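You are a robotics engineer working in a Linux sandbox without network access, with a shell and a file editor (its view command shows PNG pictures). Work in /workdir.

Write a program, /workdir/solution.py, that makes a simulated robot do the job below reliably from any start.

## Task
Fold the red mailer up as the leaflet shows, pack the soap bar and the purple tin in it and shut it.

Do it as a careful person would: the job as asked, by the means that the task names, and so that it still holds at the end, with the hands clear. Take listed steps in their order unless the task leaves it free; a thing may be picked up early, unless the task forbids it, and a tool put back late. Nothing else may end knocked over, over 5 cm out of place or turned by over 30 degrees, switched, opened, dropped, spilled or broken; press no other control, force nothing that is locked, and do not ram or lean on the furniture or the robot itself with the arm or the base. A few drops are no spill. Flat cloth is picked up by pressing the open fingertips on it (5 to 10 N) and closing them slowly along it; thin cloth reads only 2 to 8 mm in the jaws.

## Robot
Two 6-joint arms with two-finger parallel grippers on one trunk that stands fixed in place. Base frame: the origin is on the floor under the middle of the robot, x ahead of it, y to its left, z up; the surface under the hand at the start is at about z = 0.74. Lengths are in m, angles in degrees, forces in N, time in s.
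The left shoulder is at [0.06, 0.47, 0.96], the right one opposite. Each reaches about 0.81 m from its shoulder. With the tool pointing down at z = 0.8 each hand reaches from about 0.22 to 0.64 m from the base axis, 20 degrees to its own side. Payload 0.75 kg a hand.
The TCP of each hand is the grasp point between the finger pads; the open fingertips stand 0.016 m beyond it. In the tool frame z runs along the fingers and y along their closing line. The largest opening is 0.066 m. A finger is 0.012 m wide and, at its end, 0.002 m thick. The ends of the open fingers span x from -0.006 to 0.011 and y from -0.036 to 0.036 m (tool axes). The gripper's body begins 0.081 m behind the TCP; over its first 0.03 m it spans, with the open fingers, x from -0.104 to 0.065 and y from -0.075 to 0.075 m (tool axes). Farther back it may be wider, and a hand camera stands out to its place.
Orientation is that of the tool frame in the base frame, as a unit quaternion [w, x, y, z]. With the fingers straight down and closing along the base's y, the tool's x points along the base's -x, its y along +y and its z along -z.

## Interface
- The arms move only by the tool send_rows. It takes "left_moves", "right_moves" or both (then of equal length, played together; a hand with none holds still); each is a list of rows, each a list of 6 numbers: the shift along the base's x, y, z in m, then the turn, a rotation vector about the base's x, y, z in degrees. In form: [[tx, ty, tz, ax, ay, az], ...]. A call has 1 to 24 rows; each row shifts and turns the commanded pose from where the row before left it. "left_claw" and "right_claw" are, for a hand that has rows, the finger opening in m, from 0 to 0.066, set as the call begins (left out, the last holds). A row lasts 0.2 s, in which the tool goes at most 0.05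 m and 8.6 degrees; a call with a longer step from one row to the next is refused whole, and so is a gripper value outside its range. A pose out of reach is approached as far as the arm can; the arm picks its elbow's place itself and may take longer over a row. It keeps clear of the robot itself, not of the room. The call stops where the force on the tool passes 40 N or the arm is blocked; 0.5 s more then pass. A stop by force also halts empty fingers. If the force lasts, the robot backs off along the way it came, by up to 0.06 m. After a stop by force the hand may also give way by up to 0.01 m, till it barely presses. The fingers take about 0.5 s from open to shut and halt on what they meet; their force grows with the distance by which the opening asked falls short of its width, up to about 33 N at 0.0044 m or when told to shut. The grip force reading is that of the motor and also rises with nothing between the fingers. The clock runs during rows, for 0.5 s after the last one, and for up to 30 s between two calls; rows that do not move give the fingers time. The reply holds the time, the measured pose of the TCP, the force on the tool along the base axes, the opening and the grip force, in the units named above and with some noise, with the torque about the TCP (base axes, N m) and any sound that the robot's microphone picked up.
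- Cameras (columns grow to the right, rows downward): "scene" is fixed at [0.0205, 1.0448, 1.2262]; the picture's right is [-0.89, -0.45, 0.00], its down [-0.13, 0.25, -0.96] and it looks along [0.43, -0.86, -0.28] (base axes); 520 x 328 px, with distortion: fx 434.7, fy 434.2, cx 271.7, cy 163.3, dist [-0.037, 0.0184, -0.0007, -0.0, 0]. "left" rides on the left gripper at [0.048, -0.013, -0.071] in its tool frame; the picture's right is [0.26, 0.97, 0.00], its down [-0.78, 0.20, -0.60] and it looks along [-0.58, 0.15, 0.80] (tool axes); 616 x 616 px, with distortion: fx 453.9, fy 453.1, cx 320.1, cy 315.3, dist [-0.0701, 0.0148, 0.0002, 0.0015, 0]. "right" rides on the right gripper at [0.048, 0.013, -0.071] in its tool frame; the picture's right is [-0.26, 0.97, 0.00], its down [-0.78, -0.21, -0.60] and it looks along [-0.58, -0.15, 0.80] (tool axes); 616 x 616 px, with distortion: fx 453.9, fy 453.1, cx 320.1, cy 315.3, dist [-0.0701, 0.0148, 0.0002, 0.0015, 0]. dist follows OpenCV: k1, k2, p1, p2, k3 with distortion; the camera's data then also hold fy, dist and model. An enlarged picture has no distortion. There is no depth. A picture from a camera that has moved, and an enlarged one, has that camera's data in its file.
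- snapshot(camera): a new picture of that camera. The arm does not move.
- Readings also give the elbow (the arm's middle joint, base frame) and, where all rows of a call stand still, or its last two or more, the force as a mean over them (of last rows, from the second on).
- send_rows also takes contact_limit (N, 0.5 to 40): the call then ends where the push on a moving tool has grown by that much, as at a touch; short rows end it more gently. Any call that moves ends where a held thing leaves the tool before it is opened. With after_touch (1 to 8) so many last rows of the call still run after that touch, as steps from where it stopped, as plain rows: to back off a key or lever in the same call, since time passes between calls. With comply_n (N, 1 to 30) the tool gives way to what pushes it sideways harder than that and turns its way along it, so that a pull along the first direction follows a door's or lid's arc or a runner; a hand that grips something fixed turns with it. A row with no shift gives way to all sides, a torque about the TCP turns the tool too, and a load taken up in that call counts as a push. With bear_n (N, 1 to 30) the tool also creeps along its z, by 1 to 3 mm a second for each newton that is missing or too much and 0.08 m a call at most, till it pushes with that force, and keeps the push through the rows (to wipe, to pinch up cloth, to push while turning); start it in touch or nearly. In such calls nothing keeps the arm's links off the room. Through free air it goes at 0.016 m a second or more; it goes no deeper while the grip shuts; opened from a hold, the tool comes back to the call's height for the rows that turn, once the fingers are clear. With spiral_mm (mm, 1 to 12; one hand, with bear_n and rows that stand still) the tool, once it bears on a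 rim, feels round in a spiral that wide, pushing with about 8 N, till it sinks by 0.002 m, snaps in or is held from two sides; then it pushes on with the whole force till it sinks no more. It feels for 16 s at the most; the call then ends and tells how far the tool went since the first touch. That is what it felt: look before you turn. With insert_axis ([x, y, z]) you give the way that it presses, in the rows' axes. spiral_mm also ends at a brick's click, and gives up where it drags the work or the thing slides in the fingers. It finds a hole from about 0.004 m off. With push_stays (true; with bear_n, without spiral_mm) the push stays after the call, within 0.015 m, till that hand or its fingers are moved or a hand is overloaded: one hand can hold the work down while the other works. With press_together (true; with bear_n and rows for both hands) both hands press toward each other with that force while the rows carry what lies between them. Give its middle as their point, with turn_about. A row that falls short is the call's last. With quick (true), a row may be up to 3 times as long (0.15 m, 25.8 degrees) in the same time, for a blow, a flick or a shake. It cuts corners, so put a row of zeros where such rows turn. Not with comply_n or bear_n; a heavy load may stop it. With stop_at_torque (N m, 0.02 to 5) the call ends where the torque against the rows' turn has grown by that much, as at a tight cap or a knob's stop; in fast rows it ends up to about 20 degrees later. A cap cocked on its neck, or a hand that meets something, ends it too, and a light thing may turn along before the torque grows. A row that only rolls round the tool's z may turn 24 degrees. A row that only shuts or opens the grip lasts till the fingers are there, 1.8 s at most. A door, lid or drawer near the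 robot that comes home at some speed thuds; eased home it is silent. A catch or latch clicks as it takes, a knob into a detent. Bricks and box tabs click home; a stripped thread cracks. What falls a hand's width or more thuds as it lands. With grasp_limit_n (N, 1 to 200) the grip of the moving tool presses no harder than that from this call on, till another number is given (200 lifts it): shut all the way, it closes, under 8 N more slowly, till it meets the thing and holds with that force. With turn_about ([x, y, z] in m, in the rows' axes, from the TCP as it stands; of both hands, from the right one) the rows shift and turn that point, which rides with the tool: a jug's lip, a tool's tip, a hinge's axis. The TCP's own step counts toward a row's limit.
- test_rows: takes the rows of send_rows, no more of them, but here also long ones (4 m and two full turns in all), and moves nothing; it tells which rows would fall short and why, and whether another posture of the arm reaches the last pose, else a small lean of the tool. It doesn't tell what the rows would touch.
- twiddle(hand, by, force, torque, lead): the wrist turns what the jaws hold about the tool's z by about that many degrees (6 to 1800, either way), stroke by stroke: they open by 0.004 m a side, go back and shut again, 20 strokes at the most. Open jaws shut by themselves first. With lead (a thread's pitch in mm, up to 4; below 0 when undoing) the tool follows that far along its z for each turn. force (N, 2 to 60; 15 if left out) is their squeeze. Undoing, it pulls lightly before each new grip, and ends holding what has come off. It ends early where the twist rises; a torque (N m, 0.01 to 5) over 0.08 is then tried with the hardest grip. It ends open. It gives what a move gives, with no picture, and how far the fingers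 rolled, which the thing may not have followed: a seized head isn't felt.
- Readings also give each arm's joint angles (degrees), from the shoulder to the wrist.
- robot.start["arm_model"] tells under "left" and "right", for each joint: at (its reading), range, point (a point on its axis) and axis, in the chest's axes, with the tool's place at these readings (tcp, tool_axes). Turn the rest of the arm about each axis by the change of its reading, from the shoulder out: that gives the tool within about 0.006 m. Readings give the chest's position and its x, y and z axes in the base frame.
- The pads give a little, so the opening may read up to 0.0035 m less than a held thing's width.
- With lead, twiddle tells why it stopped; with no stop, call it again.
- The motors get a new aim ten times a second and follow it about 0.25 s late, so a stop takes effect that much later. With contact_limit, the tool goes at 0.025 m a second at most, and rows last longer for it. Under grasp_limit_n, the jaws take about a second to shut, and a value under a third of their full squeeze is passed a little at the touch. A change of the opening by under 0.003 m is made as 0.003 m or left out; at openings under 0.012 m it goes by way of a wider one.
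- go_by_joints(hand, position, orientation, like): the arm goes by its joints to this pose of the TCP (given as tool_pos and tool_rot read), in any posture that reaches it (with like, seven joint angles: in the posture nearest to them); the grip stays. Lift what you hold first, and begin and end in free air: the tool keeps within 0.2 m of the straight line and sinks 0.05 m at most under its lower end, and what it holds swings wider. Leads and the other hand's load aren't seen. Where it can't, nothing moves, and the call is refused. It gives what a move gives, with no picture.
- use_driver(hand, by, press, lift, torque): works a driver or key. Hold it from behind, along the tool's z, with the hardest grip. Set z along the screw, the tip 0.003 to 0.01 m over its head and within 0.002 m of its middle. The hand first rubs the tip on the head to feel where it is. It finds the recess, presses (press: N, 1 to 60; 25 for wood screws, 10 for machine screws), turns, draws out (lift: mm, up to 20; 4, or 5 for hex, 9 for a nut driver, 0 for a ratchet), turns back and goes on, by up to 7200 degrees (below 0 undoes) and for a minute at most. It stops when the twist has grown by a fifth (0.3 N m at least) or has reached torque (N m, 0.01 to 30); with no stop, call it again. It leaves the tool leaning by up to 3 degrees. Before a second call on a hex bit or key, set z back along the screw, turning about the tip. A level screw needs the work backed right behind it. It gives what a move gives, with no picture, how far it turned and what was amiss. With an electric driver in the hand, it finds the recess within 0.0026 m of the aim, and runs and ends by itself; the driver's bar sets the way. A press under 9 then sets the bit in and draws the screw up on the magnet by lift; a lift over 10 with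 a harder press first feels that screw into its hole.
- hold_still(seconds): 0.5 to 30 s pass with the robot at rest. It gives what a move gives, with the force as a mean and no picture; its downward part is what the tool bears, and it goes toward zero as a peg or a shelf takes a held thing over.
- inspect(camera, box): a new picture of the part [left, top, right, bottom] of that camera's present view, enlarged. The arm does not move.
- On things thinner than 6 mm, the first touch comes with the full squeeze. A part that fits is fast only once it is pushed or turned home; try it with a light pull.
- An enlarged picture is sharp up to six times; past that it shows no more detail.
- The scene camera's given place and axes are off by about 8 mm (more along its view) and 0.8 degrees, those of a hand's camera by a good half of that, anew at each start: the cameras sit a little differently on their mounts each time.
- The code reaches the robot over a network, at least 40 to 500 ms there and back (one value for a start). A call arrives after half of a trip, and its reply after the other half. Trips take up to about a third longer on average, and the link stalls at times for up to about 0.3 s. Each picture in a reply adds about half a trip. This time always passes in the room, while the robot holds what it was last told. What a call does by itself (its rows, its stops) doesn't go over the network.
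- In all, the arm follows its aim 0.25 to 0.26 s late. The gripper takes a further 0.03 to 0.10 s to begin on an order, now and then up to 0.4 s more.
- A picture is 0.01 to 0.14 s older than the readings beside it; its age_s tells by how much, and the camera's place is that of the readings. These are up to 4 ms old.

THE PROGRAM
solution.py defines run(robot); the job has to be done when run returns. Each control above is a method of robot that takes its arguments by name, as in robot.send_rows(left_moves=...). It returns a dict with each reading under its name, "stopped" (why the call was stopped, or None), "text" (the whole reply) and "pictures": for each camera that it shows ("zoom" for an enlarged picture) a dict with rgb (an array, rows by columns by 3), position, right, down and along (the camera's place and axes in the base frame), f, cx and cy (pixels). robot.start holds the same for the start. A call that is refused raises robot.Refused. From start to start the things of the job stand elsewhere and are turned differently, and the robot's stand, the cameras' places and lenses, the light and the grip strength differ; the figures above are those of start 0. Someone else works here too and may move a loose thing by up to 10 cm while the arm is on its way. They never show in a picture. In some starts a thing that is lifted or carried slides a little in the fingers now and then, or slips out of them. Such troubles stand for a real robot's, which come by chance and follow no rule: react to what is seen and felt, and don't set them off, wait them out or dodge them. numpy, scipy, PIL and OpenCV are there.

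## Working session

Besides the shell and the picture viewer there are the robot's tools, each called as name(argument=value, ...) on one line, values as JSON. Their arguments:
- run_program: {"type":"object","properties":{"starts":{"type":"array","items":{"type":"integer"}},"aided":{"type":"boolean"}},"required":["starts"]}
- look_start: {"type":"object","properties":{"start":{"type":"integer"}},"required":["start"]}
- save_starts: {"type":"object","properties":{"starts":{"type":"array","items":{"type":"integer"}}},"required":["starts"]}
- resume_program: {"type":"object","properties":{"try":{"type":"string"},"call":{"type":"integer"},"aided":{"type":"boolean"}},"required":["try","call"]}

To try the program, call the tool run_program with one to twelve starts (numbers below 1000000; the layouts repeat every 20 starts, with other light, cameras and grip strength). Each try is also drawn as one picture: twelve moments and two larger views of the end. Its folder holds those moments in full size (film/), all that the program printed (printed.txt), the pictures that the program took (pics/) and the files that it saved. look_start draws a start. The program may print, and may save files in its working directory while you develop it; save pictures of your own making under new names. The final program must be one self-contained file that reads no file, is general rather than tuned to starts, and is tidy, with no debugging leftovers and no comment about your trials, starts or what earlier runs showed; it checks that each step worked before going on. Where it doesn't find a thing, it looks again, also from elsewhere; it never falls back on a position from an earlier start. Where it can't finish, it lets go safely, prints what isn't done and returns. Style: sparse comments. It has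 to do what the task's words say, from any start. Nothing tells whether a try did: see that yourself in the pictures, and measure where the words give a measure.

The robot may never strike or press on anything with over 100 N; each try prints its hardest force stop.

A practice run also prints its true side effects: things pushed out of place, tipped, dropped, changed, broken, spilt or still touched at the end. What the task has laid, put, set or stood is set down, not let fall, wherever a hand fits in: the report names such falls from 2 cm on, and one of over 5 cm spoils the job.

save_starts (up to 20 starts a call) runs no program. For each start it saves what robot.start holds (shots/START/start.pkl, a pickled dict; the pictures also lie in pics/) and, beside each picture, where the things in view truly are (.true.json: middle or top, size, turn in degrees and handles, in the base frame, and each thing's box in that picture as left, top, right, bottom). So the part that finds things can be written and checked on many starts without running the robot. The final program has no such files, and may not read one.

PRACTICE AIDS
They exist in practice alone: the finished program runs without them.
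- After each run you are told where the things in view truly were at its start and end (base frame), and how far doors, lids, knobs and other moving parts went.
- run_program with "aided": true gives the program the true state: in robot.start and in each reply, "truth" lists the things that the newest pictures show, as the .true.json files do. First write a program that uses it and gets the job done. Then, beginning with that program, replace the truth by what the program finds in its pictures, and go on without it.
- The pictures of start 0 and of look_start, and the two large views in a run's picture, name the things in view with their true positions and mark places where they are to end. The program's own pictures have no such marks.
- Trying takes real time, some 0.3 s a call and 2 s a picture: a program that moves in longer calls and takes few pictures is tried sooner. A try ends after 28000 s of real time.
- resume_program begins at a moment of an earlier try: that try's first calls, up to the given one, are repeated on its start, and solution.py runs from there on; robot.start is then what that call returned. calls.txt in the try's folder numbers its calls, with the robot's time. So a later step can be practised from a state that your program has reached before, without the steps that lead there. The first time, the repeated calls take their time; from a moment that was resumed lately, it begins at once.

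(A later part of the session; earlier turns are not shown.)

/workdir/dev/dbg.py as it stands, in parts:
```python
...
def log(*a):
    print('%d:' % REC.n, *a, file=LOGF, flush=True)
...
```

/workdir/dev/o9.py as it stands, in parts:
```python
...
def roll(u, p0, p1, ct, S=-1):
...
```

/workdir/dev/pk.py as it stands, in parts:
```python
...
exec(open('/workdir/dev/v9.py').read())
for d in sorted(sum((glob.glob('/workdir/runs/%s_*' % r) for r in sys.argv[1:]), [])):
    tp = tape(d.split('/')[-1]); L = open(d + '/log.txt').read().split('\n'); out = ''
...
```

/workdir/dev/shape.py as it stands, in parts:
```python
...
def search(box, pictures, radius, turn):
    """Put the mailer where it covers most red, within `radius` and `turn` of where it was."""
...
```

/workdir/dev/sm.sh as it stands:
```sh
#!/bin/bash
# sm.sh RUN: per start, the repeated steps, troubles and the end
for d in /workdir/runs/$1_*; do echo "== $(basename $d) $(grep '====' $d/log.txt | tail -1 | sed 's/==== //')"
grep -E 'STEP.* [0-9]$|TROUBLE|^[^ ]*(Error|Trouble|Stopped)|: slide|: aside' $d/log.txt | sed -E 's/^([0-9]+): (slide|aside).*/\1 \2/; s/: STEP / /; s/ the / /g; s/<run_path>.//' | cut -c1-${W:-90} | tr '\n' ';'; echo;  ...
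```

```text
truly, at the start (base frame, m): red mailer middle [0.342, 0.035, 0.741], turned -70.0 degrees; soap bar middle [0.499, 0.251, 0.749], turned -148.0 degrees; red mailer inside top [0.346, 0.036, 0.743], turned -70.0 degrees; purple tin middle [0.513, -0.149, 0.749], turned 166.0 degrees; red mailer left back ear middle [0.379, 0.164, 0.741], turned to 0.0 degrees (shut 90.0, open 0.0); red mailer left inner wall middle [0.28, 0.201, 0.741], turned to 0.0 degrees (shut 90.0, open 0.0); red mailer left wall top middle [0.291, 0.172, 0.741], turned to 0.0 degrees (shut 90.0, open 0.0); red mailer left outer wall middle [0.302, 0.143, 0.741], turned to -0.0 degrees (shut 90.0, open 0.0); red mailer left lid wing middle [0.46, 0.182, 0.741], turned to -0.0 degrees (shut 90.0, open 0.0); red mailer left front ear middle [0.229, 0.108, 0.741], turned to -0.0 degrees (shut 90.0, open 0.0); red mailer back wall middle [0.419, 0.063, 0.741], turned to -0.0 degrees (shut 90.0, open 0.0); red mailer right front ear middle [0.305, -0.095, 0.741], turned to -0.0 degrees (shut 90.0, open 0.0); red mailer right wall top middle [0.394, -0.103, 0.741], turned to 0.0 degrees (shut 90.0, open 0.0); red mailer right outer wall middle [0.383, -0.074, 0.741], turned to -0.0 degrees (shut 90.0, open 0.0); red mailer right inner wall middle [0.404, -0.131, 0.741], turned to 0.0 degrees (shut 90.0, open 0.0); red mailer lid middle [0.494, 0.091, 0.741], turned to -0.0 degrees (shut 90.0, open 0.0)
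truly, at the end (base frame, m): red mailer middle [0.361, 0.008, 0.741], turned -96.0 degrees; soap bar middle [0.551, 0.261, 0.749], turned -179.0 degrees; red mailer inside top [0.365, 0.008, 0.743], turned -96.0 degrees; purple tin middle [0.635, -0.242, 0.749], turned -179.0 degrees; red mailer right lid wing middle [0.405, -0.094, 0.85], turned to 3.8 degrees (shut 90.0, open 0.0); red mailer left lid wing middle [0.425, 0.099, 0.85], turned to 0.1 degrees (shut 90.0, open 0.0); red mailer right wall top middle [0.349, -0.114, 0.788], turned to 28.8 degrees (shut 90.0, open 0.0); red mailer right inner wall middle [0.352, -0.089, 0.8], turned to 80.1 degrees (shut 90.0, open 0.0); red mailer left wall top middle [0.37, 0.093, 0.797], turned to 76.7 degrees (shut 90.0, open 0.0); orange salt slab middle [0.33, -0.384, 0.753], turned -94.0 degrees; red mailer right outer wall middle [0.351, -0.097, 0.763], turned to 52.1 degrees (shut 90.0, open 0.0); red mailer left front ear middle [0.34, 0.096, 0.767], turned to 89.5 degrees (shut 90.0, open 0.0); red mailer left outer wall middle [0.37, 0.096, 0.769], turned to 89.7 degrees (shut 90.0, open 0.0); red mailer left inner wall middle [0.37, 0.089, 0.771], turned to 102.3 degrees (shut 90.0, open 0.0); pink salt slab middle [0.42, -0.386, 0.753], turned -94.0 degrees; red mailer right back ear middle [0.383, -0.079, 0.767], turned to 91.4 degrees (shut 90.0, open 0.0)
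truly, parts that move: red mailer left back ear turns from 90 (shut) to 0 (open) degrees: 0 at the start, -27.8 to 150.6 on the way, 89.5 at the end; red mailer left inner wall turns from 90 (shut) to 0 (open) degrees: 0 at the start, 0 to 103.6 on the way, 102.3 at the end; red mailer left wall top turns from 90 (shut) to 0 (open) degrees: 0 at the start, -0.1 to 92.9 on the way, 76.7 at the end; red mailer left outer wall turns from 90 (shut) to 0 (open) degrees: -0 at the start, -0.1 to 91.2 on the way, 89.7 at the end; red mailer left lid wing turns from 90 (shut) to 0 (open) degrees: -0 at the start, -0 to 0.1 on the way, 0.1 at the end; red mailer left front ear turns from 90 (shut) to 0 (open) degrees: -0 at the start, -12.3 to 156.6 on the way, 89.5 at the end; red mailer back wall turns from 90 (shut) to 0 (open) degrees: -0 at the start, -0 to 147.8 on the way, 91.4 at the end; red mailer right front ear turns from 90 (shut) to 0 (open) degrees: -0 at the start, -12.3 to 164.1 on the way, 91 at the end

start 18: the program ran to its end; ended at 1408 s after 818 calls; force stops 0; side effects: none; picture: runs/055_start18/film.png
truly, at the start (base frame, m): red mailer middle [0.416, 0.046, 0.741], turned 145.0 degrees; soap bar middle [0.582, 0.265, 0.749], turned -155.0 degrees; red mailer inside top [0.413, 0.043, 0.743], turned 145.0 degrees; purple tin middle [0.538, -0.18, 0.749], turned -173.0 degrees; red mailer lid middle [0.324, -0.087, 0.741], turned to -0.0 degrees (shut 90.0, open 0.0); red mailer back wall middle [0.369, -0.021, 0.741], turned to -0.0 degrees (shut 90.0, open 0.0); red mailer left lid wing middle [0.403, -0.142, 0.741], turned to 0.0 degrees (shut 90.0, open 0.0); red mailer tuck flap middle [0.281, -0.149, 0.741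], turned to -0.0 degrees (shut 90.0, open 0.0); red mailer left back ear middle [0.459, -0.081, 0.741], turned to 0.0 degrees (shut 90.0, open 0.0); red mailer right lid wing middle [0.244, -0.032, 0.741], turned to 0.0 degrees (shut 90.0, open 0.0); red mailer right back ear middle [0.281, 0.042, 0.741], turned to 0.0 degrees (shut 90.0, open 0.0); red mailer right front ear middle [0.372, 0.174, 0.741], turned to -0.0 degrees (shut 90.0, open 0.0); red mailer left outer wall middle [0.511, -0.02, 0.741], turned to -0.0 degrees (shut 90.0, open 0.0); red mailer left wall top middle [0.537, -0.037, 0.741], turned to 0.0 degrees (shut 90.0, open 0.0); red mailer right outer wall middle [0.32, 0.112, 0.741], turned to -0.0 degrees (shut 90.0, open 0.0); red mailer right wall top middle [0.295, 0.13, 0.741], turned to 0.0 degrees (shut 90.0, open 0.0)
truly, at the end (base frame, m): red mailer middle [0.353, 0.036, 0.741], turned -100.0 degrees; soap bar middle [0.585, 0.263, 0.749], turned 120.0 degrees; red mailer inside top [0.357, 0.035, 0.743], turned -100.0 degrees; purple tin middle [0.617, -0.218, 0.749], turned 179.0 degrees; red mailer left lid wing middle [0.42, 0.123, 0.85], turned to 0.1 degrees (shut 90.0, open 0.0); red mailer left wall top middle [0.367, 0.12, 0.797], turned to 78.4 degrees (shut 90.0, open 0.0); orange salt slab middle [0.33, -0.334, 0.753], turned -94.0 degrees; red mailer right lid wing middle [0.389, -0.069, 0.85], turned to -1.7 degrees (shut 90.0, open 0.0); red mailer left front ear middle [0.337, 0.125, 0.767], turned to 89.5 degrees (shut 90.0, open 0.0); red mailer left outer wall middle [0.368, 0.123, 0.769], turned to 89.6 degrees (shut 90.0, open 0.0); pink salt slab middle [0.42, -0.336, 0.753], turned -94.0 degrees; red mailer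 left inner wall middle [0.367, 0.116, 0.771], turned to 100.7 degrees (shut 90.0, open 0.0); red mailer right wall top middle [0.333, -0.085, 0.789], turned to 32.6 degrees (shut 90.0, open 0.0); red mailer left back ear middle [0.397, 0.114, 0.767], turned to 89.5 degrees (shut 90.0, open 0.0); red mailer tuck flap middle [0.402, 0.027, 0.925], turned to 0.3 degrees (shut 90.0, open 0.0); red mailer right inner wall middle [0.337, -0.06, 0.801], turned to 76.3 degrees (shut 90.0, open 0.0)
truly, parts that move: red mailer lid turns from 90 (shut) to 0 (open) degrees: -0 at the start, -2.1 to 4.8 on the way, 1.3 at the end; red mailer back wall turns from 90 (shut) to 0 (open) degrees: -0 at the start, -0 to 149.6 on the way, 90.5 at the end; red mailer left lid wing turns from 90 (shut) to 0 (open) degrees: 0 at the start, 0 to 0.2 on the way, 0.1 at the end; red mailer tuck flap turns from 90 (shut) to 0 (open) degrees: -0 at the start, -0 to 0.3 on the way, 0.3 at the end; red mailer left back ear turns from 90 (shut) to 0 (open) degrees: 0 at the start, -33.7 to 155.2 on the way, 89.5 at the end; red mailer right lid wing turns from 90 (shut) to 0 (open) degrees: 0 at the start, -23.3 to 45.4 on the way, -1.7 at the end; red mailer right back ear turns from 90 (shut) to 0 (open) degrees: 0 at the start, -33.7 to 153.5 on the way, 89.4 at the end; red mailer right front ear turns from 90 (shut) to 0 (open) degrees: -0 at the start, -21.5 to 159.4 on the way, 89.4 at the end
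```

```bash
cd /workdir; W=70 dev/sm.sh 055 | cut -c1-700
```

```text
== 055_start1 461: ck 16 stand the right wall t=744 cpu=25
390: TROUBLE stopped in row 5 (right hand): force on tool passed its l;398 raise right flap 1;412: TROUBLE stopped in row 5 (right hand): force on tool passed its l;420 raise right flap 2;499 lock right wall 1;550 lock right wall 2;598 lock right wall 3;649 lock right wall 4;697 lock right wall 5;Trouble: could not lock right wall;
== 055_start10 483: ck 16 stand the right wall t=846 cpu=27
50 aside;63 slide;156 raise right wing 1;523 lock right wall 1;575 lock right wall 2;628 lock right wall 3;685 lock right wall 4;742 lock right wall 5;Trouble: could not lock right wall;
== 055_start11 607: ck 21 crease the right wing t=952 cpu=33
54 aside;67 slide;622 fold right wing 1;637 fold right wing 2;652 fold right wing 3;670 fold right wing 4;685 fold right wing 5;Trouble: could not fold right wing;
== 055_start12 875: ck 26 shut the lid t=1449 cpu=43
56 aside;82 aside;97 slide;107: TROUBLE stopped in row 2 (right hand): force on tool passed its l;114 slide;129: TROUBLE stopped in row 2 (right hand): force on tool passed its l;136 slide;176 slide;192 raise front wall 1;727 fold right wing 1;745 fold right wing 2;763 fold right wing 3;
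== 055_start13 761: ck 26 shut the lid t=1271 cpu=37
50 aside;62 slide;618 fold right wing 1;636 fold right wing 2;652 fold right wing 3;
== 055_start14 529: ck 16 stand the right wall t=834 cpu=33
47 aside;73 aside;85 slide;105 slide;351 fold left front ear 1;571 lock right wall 1;623 lock right wall 2;674 lock right wall 3;728 lock right wall 4;784 lock right wall 5;813: TROUBLE stopped in row 2 (right hand): force on tool passed its l;Trouble: could not lock right wall;
== 055_start18 530: ck 16 stand the right wall t=924 cpu=35
51 aside;79 aside;90 slide;105 slide;119 slide;136 slide;570 lock right wall 1;618 lock right wall 2;672 lock right wall 3;728 lock right wall 4;779 lock right wall 5;Trouble: could not lock right wall;
== 055_start5 679: ck 21 crease the right wing t=1197 cpu=38
52 aside;75 aside;90 slide;454 lock left wall 1;696 fold right wing 1;713 fold right wing 2;729 fold right wing 3;744 fold right wing 4;759 fold right wing 5;Trouble: could not fold right wing;
== 055_start6 550: ck 16 stand the right wall t=947 cpu=32
54 aside;82 aside;97 slide;481: TROUBLE stopped in row 5 (right hand): force on tool passed its l;489 raise right flap 1;502: TROUBLE stopped in row 5 (right hand): force on tool passed its l;510 raise right flap 2;594 lock right wall 1;648 lock right wall 2;702 lock right wall 3;756 lock right wall 4;783: TROUBLE stopped in row 1 (right hand): force on tool passed its l;802 lock right wall 5;Trouble: could not lock right wall;
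== 055_start7 723: ck 26 shut the lid t=1186 cpu=36
49 aside;58 slide;
```

```bash
cd /workdir; for s in 1 10; do echo "== $s"; awk '/STEP stand the back wall/{p=1} /STEP lock the right wall 1/{p=0} p' runs/055_start$s/log.txt | grep -vE 'glance|: go |====|^[0-9]+: +box' | sed -E 's/ +$//; s/box \(-?[0-2] -?[0-2]\) -?[01]\.[0-9] ?//' | awk '/STEP raise the left flap/{q=1} /STEP lock the left/{q=0} /STEP raise the right flap/{q=1} /STEP lock the right/{q=0} !q || /LOOK|TROUBLE/' | cut -c1-135; done
```

```text
== 1
279: STEP stand the back wall
282: astride | l (-19 128 7) e(-2 1 0) F(-4 5 23) w0.0 | r (86 -97 112) e(0 0 1) F(-2 -1 0) w66.1 
284: bent r (56.1 -96.0 115.7) e(2 0 -0) F(-3 -1 1) w2 lid=2 rW=-23
286: eased r (59.8 -98.0 114.8) e(-0 0 -1) F(3 2 -4) w2 lid=0 rW=-0
288: off | l (-19 128 7) e(-2 1 0) F(-4 6 23) w0.0 | r (61 -145 131) e(0 0 0) F(2 1 -2) w24.9 
294: LOOK 0.79 (0.365 0.002) -2.9 err (1 -0) 0.1 B=87/70 rW=-1
316: LOOK 0.78 (0.366 0.003) -3.1 err (0 -1) -0.0 lI=26/22
331: LOOK 0.68 (0.366 0.003) -2.9 err (0 -1) -0.2 lO=60/50 lI=5/23
331: STEP lock the left wall
336: open | l (-2 153 35) e(-1 -0 -1) F(-0 1 -3) w36.7 | r (-8 -23 6) e(1 -1 1) F(-3 -3 24) w0.0 
337: roll 0.5 l (-0.1 123.1 50.9) e(1 -0 2) F(-2 1 2) w44 lO=65
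338: roll 1.0 l (-0.8 90.8 54.5) e(0 0 0) F(-1 3 -2) w40 lO=91 lT=7 lI=25
339: roll 1.5 l (-0.5 87.5 53.0) e(0 1 1) F(-2 6 1) w41 lFe=96 lBe=98 lT=18 lI=38
340: roll 2.0 l (-0.5 82.9 51.1) e(1 0 1) F(-1 3 2) w36 lT=41 lI=41
341: roll 2.5 l (-0.1 80.9 48.2) e(1 -0 2) F(-1 2 3) w32 lT=64
342: roll 3.0 l (0.1 79.4 45.0) e(1 -2 2) F(-1 1 2) w28 lFe=95 lBe=94 lT=82
346: alone l (0.6 77.7 47.0) e(2 -3 4) F(-1 1 1) w28 lBe=93 lT=78 lI=34
347: roll 3.5 l (-1.0 78.2 40.7) e(0 -1 1) F(1 -1 1) w28 lFe=90 lBe=91 lO=88 lT=97 lI=36
348: roll 4.0 l (-1.0 76.3 38.5) e(0 -1 3) F(-2 2 2) w28 lI=42
349: roll 4.5 l (-1.1 76.0 29.6) e(-0 -1 -1) F(-2 1 3) w28 lBe=90 lT=98 lI=52
350: roll 5.0 l (-0.8 76.3 23.6) e(0 -0 -1) F(-1 1 2) w28 lI=55
351: roll 6.0 l (0.3 76.3 13.0) e(1 1 -1) F(-2 2 2) w31 box (-0 4) -0.8 lI=58
352: pinch l (1.5 77.9 16.9) e(2 -1 3) F(-2 3 2) w24 lFe=89 lT=91 lI=72
353: pinch l (2.1 82.6 15.5) e(3 1 1) F(2 -4 -2) w16 box (1 3) -1.4 lO=89 lT=74 lI=98
355: pinch l (-0.5 84.8 14.1) e(1 0 0) F(-2 5 4) w8 lT=70 lI=110
356: pinch l (-0.5 84.7 14.0) e(1 -0 -0) F(-0 2 4) w8 
357: ease 8 l (-1.9 84.6 8.0) e(-1 -0 -3) F(3 -2 15) w9 F=88 lT=80 lI=100 ['heard: click, click']
359: open l (1.2 81.2 11.1) e(2 -4 2) F(0 -1 -1) w25 lI=99
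360: off | l (-20 85 74) e(-1 0 -5) F(1 -4 -1) w24.9 
363: LOOK 0.77 (0.369 0.002) -2.8 err (-0 -0) -0.1 lO=90
371: clamp | l (-28 85 43) e(-1 -0 -1) F(-0 0 14) w8.7 lI=100
375: LOOK 0.69 (0.369 0.011) -8.9 err (0 -0) -0.4
390: TROUBLE stopped in row 5 (right hand): the force on the tool passed its limit at 40 N (the readings are from after the stop); the 
398: LOOK 0.76 (0.371 0.011) -9.1 err (-1 -0) 0.2 rI=0
412: TROUBLE stopped in row 5 (right hand): the force on the tool passed its limit at 40 N (the readings are from after the stop); the 
420: LOOK 0.78 (0.371 0.011) -9.1 err (-1 0) 0.2 rI=0
445: LOOK 0.70 (0.370 0.012) -9.1 err (-0 -1) -0.0 rI=30
461: LOOK 0.87 (0.371 0.012) -9.1 err (-1 -1) -0.1 rO=49 rI=35/31
461: STEP lock the right wall
463: open | l (-10 22 7) e(0 1 2) F(-3 4 24) w0.0 | r (-1 -154 36) e(-0 -1 -0) F(-2 -1 2) w36.1 B=88
464: roll 0.5 r (-0.6 -122.6 48.8) e(0 1 0) F(-1 -2 2) w43 rO=68
465: roll 1.0 r (-0.9 -89.8 55.2) e(0 1 1) F(0 -3 -2) w40 rO=90 rT=7 rI=39
466: roll 1.5 r (-0.8 -86.9 53.0) e(0 -1 1) F(-0 -5 1) w40 rBe=92 rT=14 rI=52
467: roll 2.0 r (-0.6 -82.1 51.9) e(0 0 2) F(-1 -4 3) w36 rT=24 rI=59
468: roll 2.5 r (-0.6 -80.4 47.5) e(0 1 1) F(-0 -2 3) w33 rT=42 rI=64
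469: roll 3.0 r (-0.3 -80.1 45.3) e(1 1 2) F(-1 -4 3) w28 rBe=91 rT=49 rI=74
473: alone r (0.1 -78.3 46.9) e(1 3 4) F(-0 0 1) w28 rO=90 rT=47 rI=70
474: roll 3.5 r (-1.0 -77.9 42.1) e(-0 1 2) F(-1 -1 2) w27 rT=61 rI=72
475: roll 4.0 r (-2.6 -77.3 32.2) e(-2 0 -4) F(-2 -3 3) w27 rFe=89 rBe=89 rO=87 rT=69 rI=80
476: roll 4.5 r (-2.1 -76.7 29.1) e(-1 0 -1) F(-2 -3 3) w27 rI=82
477: roll 5.0 r (-0.5 -76.7 23.4) e(0 0 -1) F(-1 -4 3) w27 rT=70 rI=85
478: roll 6.0 r (3.1 -73.5 20.4) e(4 2 7) F(-1 -6 10) w32 rT=67
479: pinch r (-0.6 -77.1 15.1) e(0 2 1) F(-1 -4 3) w22 box (-3 2) 3.5 rO=89 rI=98
480: pinch r (-2.2 -80.4 13.5) e(-1 2 -1) F(1 4 -2) w15 box (-2 2) 2.5 rT=69 rI=105
481: pinch r (-2.0 -83.9 13.6) e(-1 1 -0) F(1 5 -2) w11 rO=90 rI=109
482: pinch r (-1.3 -84.3 13.7) e(-0 1 -0) F(0 3 0) w8 rT=72
483: ease 8 r (-2.1 -85.0 7.5) e(-1 -0 -3) F(1 3 13) w9 rT=73 rI=107
484: ease 5 r (-2.1 -85.0 7.1) e(-1 -0 -1) F(-0 1 16) w9 
485: ease 3 r (-2.0 -84.9 7.1) e(-1 0 2) F(-5 -7 21) w9 
487: open r (-0.2 -82.8 10.4) e(1 2 2) F(-0 -0 -0) w26 box (4 -6) 0.7 rO=88 rT=63 rI=99
488: off | r (-20 -86 78) e(-1 -1 -0) F(2 3 -2) w24.9 box (-18 -15) 0.8 tilt 21 rT=61 rI=100
491: LOOK 0.75 (0.355 0.010) -7.2 err (-1 -0) 0.4 rO=63/52 rT=47/42 rI=54/62
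496: clamp | l (-26 85 44) e(1 -0 0) F(-1 0 13) w8.7 lI=100
499: LOOK 0.72 (0.365 0.012) -9.7 err (-1 -1) -0.1 rO=63/52 rT=47/42 rI=53/62
== 10
346: STEP stand the back wall
351: astride | l (-20 129 7) e(-2 1 -1) F(-3 5 23) w0.0 | r (82 -96 112) e(1 1 -1) F(1 -1 -1) w65.9 
353: bent r (55.8 -97.7 114.1) e(1 -1 -2) F(-3 1 1) w2 rW=-23
355: eased r (59.9 -99.6 113.5) e(-0 -2 -2) F(3 -0 -3) w2 rW=-1
357: off | l (-19 128 7) e(-2 1 -1) F(-3 6 22) w0.0 | r (60 -146 131) e(-0 -0 0) F(3 1 -2) w24.8 
363: LOOK 0.79 (0.368 -0.019) -1.9 err (0 1) -0.3 B=86/72 rW=-2
388: LOOK 0.71 (0.367 -0.018) -1.8 err (1 -0) 0.2 lI=25
404: LOOK 0.73 (0.368 -0.019) -1.7 err (-0 2) 0.2 lO=48/50 lI=33/25
404: STEP lock the left wall
406: open | l (-1 153 36) e(0 0 0) F(-2 1 1) w36.7 | r (-11 -22 6) e(-2 -0 1) F(-3 -3 23) w0.0 
407: roll 0.5 l (0.0 122.5 49.9) e(1 -1 1) F(-2 2 2) w43 lO=68
408: roll 1.0 l (-1.1 91.6 51.0) e(-0 1 -3) F(-3 7 -0) w39 lFe=101 lBe=101 lO=91 lT=11 lI=33
409: roll 1.5 l (0.2 87.3 52.6) e(1 1 0) F(-1 6 1) w40 B=85 lFe=112 lBe=108 lT=17 lI=41
410: roll 2.0 l (0.6 82.7 51.0) e(2 0 1) F(-2 4 1) w37 lT=33 lI=44
411: roll 2.5 l (0.5 81.0 49.7) e(2 -0 3) F(-0 2 3) w33 lFe=108 lBe=105 lT=48
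412: roll 3.0 l (1.5 80.1 45.7) e(3 -1 3) F(1 1 0) w37 lFe=96 lBe=92 lO=90 lT=66 lI=37
417: alone l (-5.3 84.6 35.0) e(-4 4 -8) F(2 -1 7) w27 box (-3 6) 0.9 lFe=89 lBe=89 lO=88 lT=96 lI=47
418: roll 3.5 l (-5.4 80.8 33.5) e(-4 2 -6) F(0 1 0) w26 box (-2 3) 1.5
419: roll 4.0 l (-3.1 77.6 33.8) e(-2 -0 -2) F(-3 4 4) w26 
420: roll 4.5 l (-2.5 75.4 29.0) e(-2 -1 -1) F(-2 2 3) w29 lI=49
421: roll 5.0 l (-1.6 75.8 25.4) e(-1 -1 1) F(-2 3 4) w29 lT=97 lI=52
422: roll 6.0 l (-0.3 75.5 14.3) e(1 0 1) F(-1 3 2) w32 box (-1 3) 1.0 B=86 lid=-0 lI=56
423: pinch l (-0.8 76.7 13.9) e(0 -2 -0) F(-2 2 4) w24 lT=95 lI=67
425: pinch l (-0.9 81.2 13.9) e(0 -1 -0) F(1 -2 0) w16 lO=89 lT=71 lI=104
426: pinch l (-1.0 83.9 13.5) e(0 -1 -0) F(2 -4 -1) w12 lI=106
427: pinch l (-0.8 84.8 13.5) e(0 -0 -0) F(2 -4 -1) w8 lT=70 lI=110
428: ease 8 l (-1.9 85.7 6.2) e(-1 1 -5) F(2 -3 13) w9 box (-3 2) 0.3 F=88 B=88 lT=81 lI=100 ['heard: click, click']
430: open l (1.8 82.2 9.7) e(3 -3 3) F(-0 1 -2) w25 lI=98
431: off | l (-20 85 75) e(-1 0 -3) F(2 -4 -2) w24.8 
434: LOOK 0.77 (0.367 -0.022) -1.9 err (2 1) 0.6 lO=90
439: clamp | l (-25 85 42) e(2 -0 -2) F(-0 -0 7) w8.4 lI=100
443: LOOK 0.73 (0.362 -0.008) -7.5 err (1 1) 0.3
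470: LOOK 0.74 (0.363 -0.008) -7.9 err (1 1) 0.2 rI=33
483: LOOK 0.90 (0.364 -0.007) -7.8 err (-1 -0) 0.1 rO=50 rI=35/33
483: STEP lock the right wall
485: open | l (-13 23 4) e(-2 2 -1) F(-2 3 23) w0.0 | r (-1 -153 36) e(0 0 -0) F(-2 -2 2) w36.7 
486: roll 0.5 r (-1.0 -122.5 48.8) e(0 1 0) F(-2 -1 2) w43 rO=67
487: roll 1.0 r (-0.6 -90.9 53.6) e(0 -0 -1) F(-1 -4 -2) w40 rO=90 rT=7 rI=40
488: roll 1.5 r (-0.2 -86.8 52.6) e(1 -1 0) F(-0 -6 1) w40 rBe=92 rT=13 rI=54
489: roll 2.0 r (0.0 -82.5 52.2) e(1 0 3) F(1 -4 1) w36 rT=21 rI=61
490: roll 2.5 r (-0.1 -81.0 48.1) e(1 0 2) F(-0 -2 3) w32 rT=35 rI=69
492: roll 3.0 r (-1.7 -83.3 38.5) e(-1 -2 -5) F(1 -1 5) w26 rFe=89 rBe=89 rO=86 rT=40 rI=103
496: alone r (-2.5 -82.0 37.6) e(-1 -1 -5) F(-1 -2 7) w26 rI=104
497: roll 3.5 r (-4.1 -78.9 36.8) e(-3 0 -3) F(-1 -2 1) w26 rT=36 rI=107
498: roll 4.0 r (-2.7 -77.3 33.6) e(-2 1 -2) F(-1 -2 3) w26 rO=87 rT=35 rI=113
499: roll 4.5 r (-2.0 -76.0 30.6) e(-1 1 0) F(-2 -3 2) w29 
500: roll 5.0 r (-1.0 -76.3 25.3) e(0 0 1) F(-2 -3 2) w29 rI=117
501: roll 6.0 r (3.4 -72.8 20.4) e(4 3 7) F(-2 -7 8) w32 box (1 3) 0.5
502: pinch r (4.4 -76.5 19.6) e(5 3 6) F(1 -5 8) w22 box (1 8) 1.8 lid=3 rFe=90 rBe=90 rO=91 rT=40 rI=129
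503: pinch r (3.2 -78.0 21.0) e(4 4 7) F(3 4 3) w16 box (-3 5) 3.3 rT=44 rI=127
504: pinch r (1.2 -80.3 20.3) e(2 4 6) F(2 4 2) w12 box (-5 3) 3.3 rT=52 rI=124
505: pinch r (1.3 -80.9 20.4) e(2 4 6) F(2 3 2) w9 box (-5 3) 3.5 lid=4 rT=57 rI=122
506: ease 8 r (1.1 -81.3 18.9) e(2 4 8) F(-2 -4 24) w10 box (-5 3) 3.2 rT=59 rI=120
507: ease 5 r (1.2 -81.1 18.8) e(2 4 11) F(-4 -5 26) w10 box (-5 3) 3.2
508: ease 3 r (1.8 -80.9 18.3) e(3 4 13) F(-5 -7 28) w10 box (-5 4) 3.8 rT=60 rI=119
510: open r (0.8 -82.2 22.2) e(2 3 3) F(1 1 -0) w25 box (-13 -4) 10.1 lid=0 rO=89 rT=48 rI=112
511: off | r (-22 -87 85) e(-3 -2 -4) F(1 3 -2) w23.2 box (-21 -19) 0.9 tilt 20 rT=44 rI=113
514: LOOK 0.82 (0.343 -0.015) -7.4 err (-0 1) 0.2 rO=60/52 rT=47/33 rI=54/74
519: clamp | l (-25 85 44) e(2 0 -0) F(0 -2 8) w8.4 lI=100 rFe=89
523: LOOK 0.79 (0.363 -0.010) -6.9 err (-0 -1) 0.2 rO=59/52 rT=47/33 rI=54/74
```

```bash
cd /workdir; cat > dev/roll.py <<'EOF'
# roll.py RUN...: true (T,I) along each first roll
import sys, glob, re
for run in sys.argv[1:]:
  for d in sorted(glob.glob('/workdir/runs/%s_*' % run)):
    A = {}; row = None; out = []
    for l in open(d + '/log.txt'):
        if 'LOOK' not in l and 'glance' not in l: A.update({k: int(v) for k, v in re.findall(r' (\w+)=(-?\d+)', l)})
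        m = re.search(r'STEP raise the (left|right) flap', l)
        if m: s = m.group(1)[0]; peak = (0, 0)
        if re.search(r': at 62 ', l): peak = (A.get(s + 'T'), A.get(s + 'I'))
        m = re.search(r'STEP lock the (left|right) wall (\d?)', l)
        if m: s = m.group(1)[0]; row = '%s %s%s pk%s F%s B%s I%s |' % (d[-11:].replace('start', '').strip('s/'), s, m.group(2) or ' ', peak, A.get('F'), A.get('B'), A.get(s + 'I')) if m.group(2) in ('', '1') else None
        m = re.search(r': roll (\d\.\d) . \((\S+) (\S+) (\S+)\)', l)
        if row and m and m.group(1) in ('1.0', '1.5', '2.0', '2.5', '3.0', '3.5', '4.0', '5.0'): row += ' %s/%s' % (A.get(s + 'T'), A.get(s + 'I'))
        if row and 'heard' in l: row += ' CLICK@' + l.split()[1] + l.split()[2]
        if row and 'LOOK' in l: print(row); row = None
EOF
python3 dev/roll.py 054 055
```

```text
054_15 l  pk(18, 40) F84 B85 I20 | 7/20 15/28 30/36 49/37 73/37 90/35 91/45 92/60 CLICK@ease8
054_15 r  pk(14, 50) F88 B88 I26 | 7/33 13/44 28/50 48/51 86/55 92/49 95/46 98/51 CLICK@pinchr
054_17 l  pk(15, 49) F83 B86 I26 | 6/30 13/41 27/46 47/46 67/46 83/43 85/53 89/65 CLICK@ease8
054_17 r  pk(4, 58) F87 B88 I31 | 3/33 10/46 20/58 39/60 52/60 69/59 85/64 89/64 CLICK@ease8
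054_3 l  pk(15, 44) F84 B86 I23 | 9/27 16/37 30/42 54/42 73/40 90/36 93/47 94/57 CLICK@ease8
054_3 r  pk(10, 53) F88 B88 I26 | 7/32 15/48 29/51 46/54 79/63 80/58 85/61 92/61 CLICK@pinchr
054_4 l  pk(15, 45) F84 B85 I23 | 10/28 16/35 30/40 51/40 68/40 88/36 91/49 92/60 CLICK@ease3
054_8 l  pk(14, 48) F88 B87 I25 | 6/29 14/41 31/45 50/45 69/44 92/50 94/48 97/54 CLICK@ease8
054_8 r  pk(7, 55) F88 B87 I30 | 5/34 10/45 20/56 40/57 52/59 87/55 90/53 97/53 CLICK@pinchr
054_9 l  pk(15, 49) F81 B86 I25 | 8/32 14/42 30/45 56/47 69/46 78/47 79/62 79/75
054_9 l1 pk(15, 49) F82 B86 I108 | 71/108 71/108 71/108 71/108 71/108 71/108 71/108 71/108
055_1 l  pk(15, 45) F86 B87 I23 | 7/25 18/38 41/41 64/41 82/41 97/36 97/42 98/55 CLICK@ease8
055_1 r  pk(5, 56) F88 B87 I31 | 7/39 14/52 24/59 42/64 49/74 61/72 69/80 70/85
055_1 r1 pk(5, 56) F88 B88 I100 | 61/100 61/100 43/100 49/69 53/81 52/79 60/90 61/93
055_10 l  pk(15, 48) F86 B86 I25 | 11/33 17/41 33/44 48/44 66/37 96/47 96/47 97/52 CLICK@ease8
055_10 r  pk(3, 60) F88 B88 I33 | 7/40 13/54 21/61 35/69 40/103 36/107 35/113 35/117
055_10 r1 pk(3, 60) F88 B88 I113 | 44/113 44/113 44/113 36/80 38/95 40/92 45/105 47/108
055_11 l  pk(15, 48) F86 B86 I25 | 9/30 18/41 33/44 53/45 76/43 92/40 94/47 95/57 CLICK@ease8
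055_11 r  pk(15, 46) F88 B88 I24 | 8/30 17/40 34/42 48/43 93/43 98/39 98/45 98/51 CLICK@ease8
055_12 l  pk(15, 46) F85 B87 I23 | 7/24 18/39 37/40 55/41 78/40 83/41 96/43 97/58 CLICK@ease8
055_12 r  pk(16, 28) F88 B88 I13 | 19/17 35/23 52/23 71/24 99/28 99/28 99/39 99/53
055_13 l  pk(13, 40) F88 B86 I20 | 8/24 23/31 42/33 63/33 78/33 91/34 98/40 98/57 CLICK@ease8
055_13 r  pk(15, 46) F88 B88 I23 | 11/30 21/41 38/42 54/42 96/41 97/37 98/42 98/51 CLICK@ease8
055_14 l  pk(15, 48) F84 B87 I24 | 6/28 14/39 27/42 40/43 59/44 86/40 91/51 92/58 CLICK@ease8
055_14 r  pk(3, 61) F87 B88 I33 | 7/43 12/56 15/66 21/84 15/114 14/112 16/130 14/136
055_14 r1 pk(3, 61) F89 B88 I111 | 42/111 42/111 42/111 34/111 35/89 35/85 35/86 11/112
055_18 l  pk(9, 50) F86 B88 I27 | 5/29 15/43 32/47 52/49 67/49 86/44 96/46 97/54 CLICK@ease8
055_18 r  pk(6, 56) F87 B88 I30 | 12/45 16/51 24/61 34/69 24/97 31/110 30/120 28/125
055_18 r1 pk(6, 56) F88 B88 I115 | 46/115 46/115 46/115 36/79 40/91 37/83 37/83 33/83
055_5 l  pk(12, 49) F86 B87 I27 | 7/30 16/44 31/48 50/50 65/52 86/43 93/47 98/53
055_5 l1 pk(12, 49) F86 B86 I103 | 76/103 76/103 76/103 76/103 76/103 76/103 76/103 76/103 CLICK@ease8
055_5 r  pk(14, 50) F87 B88 I27 | 8/33 17/46 32/48 49/49 90/50 94/42 98/46 98/51 CLICK@pinchr
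055_6 l  pk(13, 49) F86 B87 I25 | 6/28 21/39 39/41 57/42 70/42 91/39 94/44 96/58 CLICK@ease8
055_6 r  pk(3, 56) F88 B88 I31 | 5/36 14/52 26/60 37/66 44/78 47/88 47/106 44/109
055_6 r1 pk(3, 56) F88 B89 I110 | 46/110 46/110 46/110 36/79 40/89 39/86 48/106 46/106
055_7 l  pk(15, 47) F88 B87 I24 | 5/26 14/40 36/43 57/44 71/43 90/38 97/42 98/55 CLICK@ease8
055_7 r  pk(15, 45) F88 B88 I23 | 11/31 23/41 36/44 53/45 71/42 98/39 98/45 98/54 CLICK@ease8
```

```bash
cd /workdir; F() { sed -E 's/ +$//; s/box \(-?[0-2] -?[0-2]\) -?[01]\.[0-9] ?//' | cut -c1-${W:-135}; }; echo "-- 1 right prise"; awk -F: '$1>=376 && $1<=445' runs/055_start1/log.txt | grep -vE 'glance|====' | F; echo "-- 12 slide"; awk -F: '$1>=97 && $1<=150' runs/055_start12/log.txt | grep -vE 'glance|====' | F
```

```text
-- 1 right prise
381: go | l (-7 22 12) e(2 -0 -0) F(-1 3 1) w0.0
386: go | r (-13 -177 10) e(-3 -1 -0) F(1 0 1) w66.1
388: over | l (-11 24 7) e(-2 2 2) F(-4 6 27) w0.0 | r (-9 -175 9) e(1 0 -1) F(2 2 -2) w66.1 lI=98
389: down r (-11.4 -210.9 0.9) e(-1 -2 1) F(-3 -4 24) w66 
390: TROUBLE stopped in row 5 (right hand): the force on the tool passed its limit at 40 N (the readings are from after the stop); the 
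398: LOOK 0.76 (0.371 0.011) -9.1 err (-1 -0) 0.2 rI=0
398: STEP raise the right flap 1
402: go | l (-10 22 13) e(-1 -0 1) F(-2 3 1) w0.0
407: go | r (-11 -176 9) e(-1 0 -1) F(2 -0 1) w66.1
410: over | l (-10 23 7) e(-1 1 2) F(-5 6 26) w0.0 | r (-10 -176 11) e(0 0 1) F(2 2 -2) w66.1 
411: down r (-11.5 -211.7 0.9) e(-1 -3 1) F(-2 -3 24) w66 
412: TROUBLE stopped in row 5 (right hand): the force on the tool passed its limit at 40 N (the readings are from after the stop); the 
420: LOOK 0.78 (0.371 0.011) -9.1 err (-1 0) 0.2 rI=0
420: STEP raise the right flap 2
424: go | l (-11 22 12) e(-2 -0 -1) F(-2 4 2) w0.0
430: go | r (-12 -176 10) e(-2 0 -0) F(1 0 1) w66.1
433: over | l (-9 24 7) e(-0 1 2) F(-4 6 26) w0.0 | r (-9 -176 10) e(1 -1 -0) F(2 3 -2) w66.1 
434: down r (-11.1 -211.4 0.8) e(-1 -3 1) F(-3 -4 21) w66 
435: in r (-10.8 -206.2 0.9) e(-1 -5 2) F(-4 -20 22) w66 
436: at 7 r (-10.6 -201.7 5.8) e(-1 -2 -1) F(-2 -10 -3) w66 rO=2
437: at 20 r (-10.4 -199.6 18.2) e(-0 -2 0) F(-1 -11 -2) w66 rO=-0 rT=9 rI=9
438: at 40 r (-10.4 -191.0 35.0) e(-0 -2 2) F(-2 -12 3) w66 rT=14 rI=24
439: at 62 r (-10.3 -176.3 48.3) e(-0 -3 3) F(-2 -13 11) w66 rT=5 rI=56
440:     rT=2 rI=60
441: off | l (-9 24 7) e(-0 1 2) F(-4 6 27) w0.0 | r (-10 -145 57) e(0 -0 1) F(2 3 -2) w66.1 rT=0 rI=30
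445: LOOK 0.70 (0.370 0.012) -9.1 err (-0 -1) -0.0 rI=30
445: STEP stand the right wall
-- 12 slide
97: LOOK 0.74 (0.382 -0.079) -24.1 err (0 0) 0.1
97: slide ['(0 180 3)', '(0 -180 3)'] cost 0.000 (0.364 -0.000) -8.0
100: go | l (0 180 11) e(0 0 -1) F(-3 2 1) w0.0
104: go | r (3 -179 11) e(3 1 -1) F(-2 -1 1) w0.0
107: TROUBLE stopped in row 2 (right hand): the force on the tool passed its limit at 43 N (the readings are from after the stop); the 
114: LOOK 0.74 (0.379 -0.076) -23.2 err (0 0) -0.0
114: slide ['(0 180 3)', '(0 -180 3)'] cost 0.000 (0.364 -0.000) -8.0
117: go | l (-2 179 11) e(-2 -1 -1) F(-3 3 1) w0.0
124: go | r (1 -178 13) e(1 2 2) F(-1 -2 2) w0.0
129: TROUBLE stopped in row 2 (right hand): the force on the tool passed its limit at 49 N (the readings are from after the stop); the 
136: LOOK 0.72 (0.378 -0.074) -22.5 err (-0 0) 0.1
136: slide ['(0 180 3)', '(0 -180 3)'] cost 0.000 (0.364 -0.000) -8.0
139: go | l (2 179 11) e(2 -1 -1) F(-2 1 2) w0.0
146: go | r (-2 -179 13) e(-2 1 1) F(-2 -2 0) w0.0
150: slid | l (-95 249 4) e(-3 1 0) F(3 -6 8) w0.0 | r (7 -98 5) e(0 2 1) F(-8 -8 21) w0.0 box (-30 67) 12.8
```

```bash
cd /workdir; F() { sed -E 's/ +$//; s/box \(-?[0-2] -?[0-2]\) -?[01]\.[0-9] ?//' | cut -c1-${W:-125}; }; for s in 11 5; do echo "-- $s"; awk '/STEP crease the right wing/{p=1} /STEP fold the right wing 2/{p=0} p' runs/055_start$s/log.txt | grep -vE 'glance|====|: go ' | F; done; for s in 5 11 12 13 7; do grep -E 'LOOK.*[rl]W=' runs/055_start$s/log.txt | tail -n +4 | grep -oE '[rl]W=[-0-9/]+' | tr '\n' ' '; echo; done
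```

```text
-- 11
594: STEP crease the right wing
597: astride | l (-27 82 44) e(1 0 0) F(0 -2 10) w8.4 | r (56 -106 123) e(-1 1 -0) F(-2 -2 0) w65.6 box (-1 -4) 0.2
599: at 27 r (42.9 -103.2 124.7) e(-1 0 1) F(3 3 -2) w2 box (-2 -4) 0.2 rW=27
600: at 56 r (35.3 -94.1 125.2) e(0 -0 -0) F(-2 -6 2) w2 box (-2 -4) 0.2 lid=-4 rW=56
601: at 85 r (33.2 -82.1 126.0) e(1 -3 -0) F(0 -5 2) w2 box (-2 -4) 0.2 lid=-5 rW=84
602:     box (-2 -4) 0.2 rW=86
603: back | l (-28 83 44) e(1 0 0) F(2 -2 9) w8.4 | r (36 -97 125) e(-2 -0 1) F(2 4 -2) w1.9 box (-2 -4) 0.2 lid=-3 rW=48
605: off | l (-28 83 44) e(1 0 0) F(2 -1 10) w8.4 box (-2 -4) -0.2 lid=-1
607: LOOK 0.75 (0.366 0.006) -8.9 err (-1 -4) 0.3 rW=49
607: STEP fold the right wing
609: behind | l (-27 83 44) e(1 0 0) F(0 -2 9) w8.4 | r (69 -111 118) e(0 0 -0) F(-3 -1 2) w37.8 box (-1 -3) 0.5
610: at 65 r (48.0 -94.5 121.5) e(2 -1 1) F(3 1 -2) w38 box (-1 -3) 0.5 rW=66
611: at 90 r (43.1 -78.2 120.3) e(1 0 -0) F(-1 -4 2) w38 box (-0 -3) 0.7 lid=1 rW=98
612: at 110 r (42.2 -66.3 119.6) e(-0 -0 -1) F(-2 -4 2) w35 box (-0 -3) 0.7 rW=120
613: at 130 r (43.4 -54.7 120.0) e(-2 0 -0) F(-3 -5 2) w30 box (-0 -3) 0.7 lid=-2 rW=135
614: at 143 r (47.5 -48.2 118.9) e(-1 1 -1) F(-3 -4 1) w24 box (-0 -3) 0.7 rW=149
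615: at 152 r (49.7 -45.0 120.4) e(-1 1 1) F(-3 -3 2) w20 box (-0 -3) 0.7 rW=158
616:     box (-0 -3) 0.7
617: back 132 r (44.3 -53.1 121.6) e(-2 1 1) F(2 2 -3) w29 box (-0 -3) 0.7 rW=137
618: back 106 r (40.8 -68.3 122.6) e(-1 -0 2) F(2 2 -3) w37 box (-0 -3) 0.7 rW=112
619: back 76 r (42.5 -86.4 122.0) e(-1 1 2) F(2 3 -3) w37 box (-0 -3) 0.7 rW=91
620: off | l (-27 83 44) e(1 0 -0) F(0 -0 10) w8.4 | r (44 -144 135) e(-0 2 2) F(2 1 -3) w37.0 box (-0 -3) 0.8 rW=90
622: LOOK 0.67 (0.368 0.006) -8.5 err (-2 -4) 0.4 rW=50/90
622: STEP fold the right wing 1
624: behind | l (-28 83 44) e(1 0 -0) F(0 -1 10) w8.4 | r (69 -112 119) e(1 -0 1) F(-2 -2 2) w37.8 box (-2 -4) 0.4
625: at 65 r (45.8 -93.8 121.7) e(-0 -0 1) F(4 1 -4) w38 box (-2 -4) 0.4
626: at 90 r (42.5 -78.2 119.4) e(1 0 -1) F(-2 -3 2) w38 box (-2 -4) 0.3 rW=98
627: at 110 r (43.2 -66.2 119.8) e(1 -0 -1) F(-3 -3 1) w35 box (-2 -3) 0.3 rW=121
628: at 130 r (44.7 -54.8 120.2) e(-1 0 -0) F(-3 -4 1) w30 box (-2 -3) 0.3 rW=140
629: at 143 r (48.0 -48.9 120.0) e(-0 0 -0) F(-2 -4 1) w24 box (-2 -3) 0.3 lid=-3 rW=151
630: at 152 r (49.1 -46.0 119.7) e(-1 -0 -0) F(-3 -4 2) w20 box (-2 -3) 0.3 rW=156
631:     box (-2 -3) 0.3 rW=157
632: back 132 r (45.9 -52.7 121.8) e(0 1 2) F(2 2 -4) w29 box (-2 -3) 0.3 rW=140
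633: back 106 r (42.4 -66.3 122.7) e(0 2 2) F(2 3 -3) w36 box (-2 -3) 0.3 rW=117
634: back 76 r (43.3 -85.1 122.4) e(0 2 2) F(2 2 -2) w36 box (-2 -3) 0.3 lid=-1 rW=92
635: off | l (-28 83 44) e(1 0 -0) F(1 -1 11) w8.4 | r (46 -143 134) e(2 3 1) F(3 1 -4) w36.2 box (-2 -3) 0.4 rW=90
637: LOOK 0.67 (0.368 0.005) -8.4 err (-2 -3) 0.3 rW=50/90
-- 5
664: STEP crease the right wing
669: astride | l (-28 80 43) e(2 2 -1) F(2 2 8) w8.5 | r (54 -107 125) e(-1 0 2) F(2 1 0) w65.7 box (-2 -4) -0.2
671: at 28 r (43.5 -104.1 125.7) e(1 -1 2) F(2 1 -1) w2 box (-2 -4) -0.2 lid=-2 rW=28
672: at 56 r (35.2 -95.1 126.3) e(2 -2 1) F(-4 -9 5) w2 box (-3 -4) -0.2 rW=57
673: at 85 r (33.5 -82.7 127.4) e(3 -3 2) F(-1 -8 4) w2 box (-3 -4) -0.2 lid=-4 rW=87
674:     box (-2 -3) 0.8
675: back | l (-29 80 43) e(1 2 -1) F(1 2 12) w8.5 | r (37 -97 127) e(2 -1 2) F(4 3 -2) w1.8 box (-3 -4) -0.2 lid=-2 rW=50
677: off | l (-29 80 43) e(1 2 -1) F(2 3 12) w8.5 box (-2 -4) 0.2 lid=-1
679: LOOK 0.72 (0.364 0.002) -7.6 err (-1 -3) 0.2 rW=51
679: STEP fold the right wing
683: behind | l (-28 81 43) e(1 2 -1) F(2 2 11) w8.5 | r (70 -111 119) e(1 1 0) F(1 1 -3) w38.0 box (-2 -3) 0.0
684: at 65 r (47.7 -93.5 120.3) e(0 -0 -0) F(3 1 -4) w38 box (-2 -3) 0.0 lid=-0 rW=69
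685: at 90 r (44.6 -79.8 121.7) e(1 -1 1) F(-2 -5 3) w38 box (-2 -3) -0.3 rW=96
686: at 110 r (44.2 -67.0 119.4) e(0 -1 -1) F(-3 -6 2) w35 box (-2 -3) -0.3 lid=1 rW=122
687: at 130 r (45.2 -53.5 119.9) e(-2 1 -0) F(-3 -3 2) w30 box (-2 -3) -0.3 lid=-2 rW=138
688: at 143 r (50.1 -47.2 120.3) e(0 2 0) F(-3 -4 1) w24 box (-2 -3) -0.3 rW=152
689: at 152 r (51.5 -45.1 120.2) e(-1 1 0) F(-3 -3 2) w20 box (-2 -3) -0.3 lid=-4 rW=156
690:     box (-2 -3) -0.3 rW=158
691: back 132 r (47.0 -53.9 120.7) e(-0 -0 0) F(2 2 -3) w30 box (-2 -3) -0.3 rW=139
692: back 106 r (43.6 -67.6 122.0) e(-0 1 1) F(2 2 -3) w36 box (-2 -3) -0.3 lid=-2 rW=116
693: back 76 r (45.1 -86.2 121.7) e(0 1 1) F(2 2 -3) w36 box (-2 -3) -0.3 lid=-1 rW=95
694: off | l (-28 81 43) e(1 2 -1) F(3 3 12) w8.5 | r (46 -144 132) e(-0 2 -1) F(3 1 -3) w36.5 box (-1 -3) 0.2 rW=94
696: LOOK 0.65 (0.363 0.002) -7.5 err (-1 -3) 0.1 rW=51/94
696: STEP fold the right wing 1
700: behind | l (-27 81 43) e(1 2 -1) F(2 2 12) w8.5 | r (67 -111 118) e(-1 0 -1) F(1 1 0) w38.0 box (-1 -4) -0.1
701: at 65 r (47.1 -92.7 120.9) e(1 1 1) F(3 1 -3) w38 box (-1 -4) -0.1
702: at 90 r (41.8 -78.2 119.9) e(-1 0 -1) F(-2 -3 1) w38 box (-1 -4) -0.3 rW=99
703: at 110 r (43.5 -66.8 120.2) e(0 -1 -0) F(-1 -4 2) w35 box (-1 -4) -0.3 rW=119
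704: at 130 r (45.6 -55.5 120.9) e(-0 -1 1) F(-3 -4 2) w30 box (-1 -4) -0.3 rW=138
705: at 143 r (47.9 -49.2 119.7) e(-1 -0 -0) F(-4 -4 2) w24 box (-1 -4) -0.3 rW=150
706: at 152 r (50.3 -45.0 119.6) e(-1 1 -0) F(-3 -4 3) w20 box (-1 -4) -0.3 lid=-2 rW=157
707:     box (-1 -4) -0.3 rW=158
708: back 132 r (46.8 -52.8 121.6) e(0 1 1) F(2 2 -2) w29 box (-1 -4) -0.3 rW=140
709: back 106 r (42.8 -67.7 122.4) e(0 0 2) F(2 2 -3) w36 box (-1 -4) -0.3 rW=116
710: back 76 r (44.3 -85.7 122.0) e(0 1 2) F(2 3 -3) w36 box (-1 -4) -0.3 rW=96
711: off | l (-27 80 43) e(1 2 -1) F(2 2 12) w8.5 | r (45 -144 132) e(-0 1 -1) F(3 1 -3) w36.4 box (-1 -3) -0.1 rW=95
713: LOOK 0.69 (0.364 0.001) -7.6 err (-2 -3) 0.0 rW=47/95
rW=51 rW=51/94 rW=47/95 rW=41/95 rW=48/95 rW=49/95 rW=47/95 
rW=49 rW=50/90 rW=50/90 rW=49/91 rW=51/91 rW=50/91 rW=51/91 
rW=51 rW=75/92 rW=51/93 rW=83/94 rW=96/94 lW=47/49 lW=93 
rW=51 rW=54/94 rW=78/95 rW=77/95 rW=83/95 lW=47/49 rW=85/95 lW=99/93 rW=86/95 lW=99/93 rW=87/95 rW=91/95 rW=91/95 
rW=50 rW=96 lW=50 lW=92 
```

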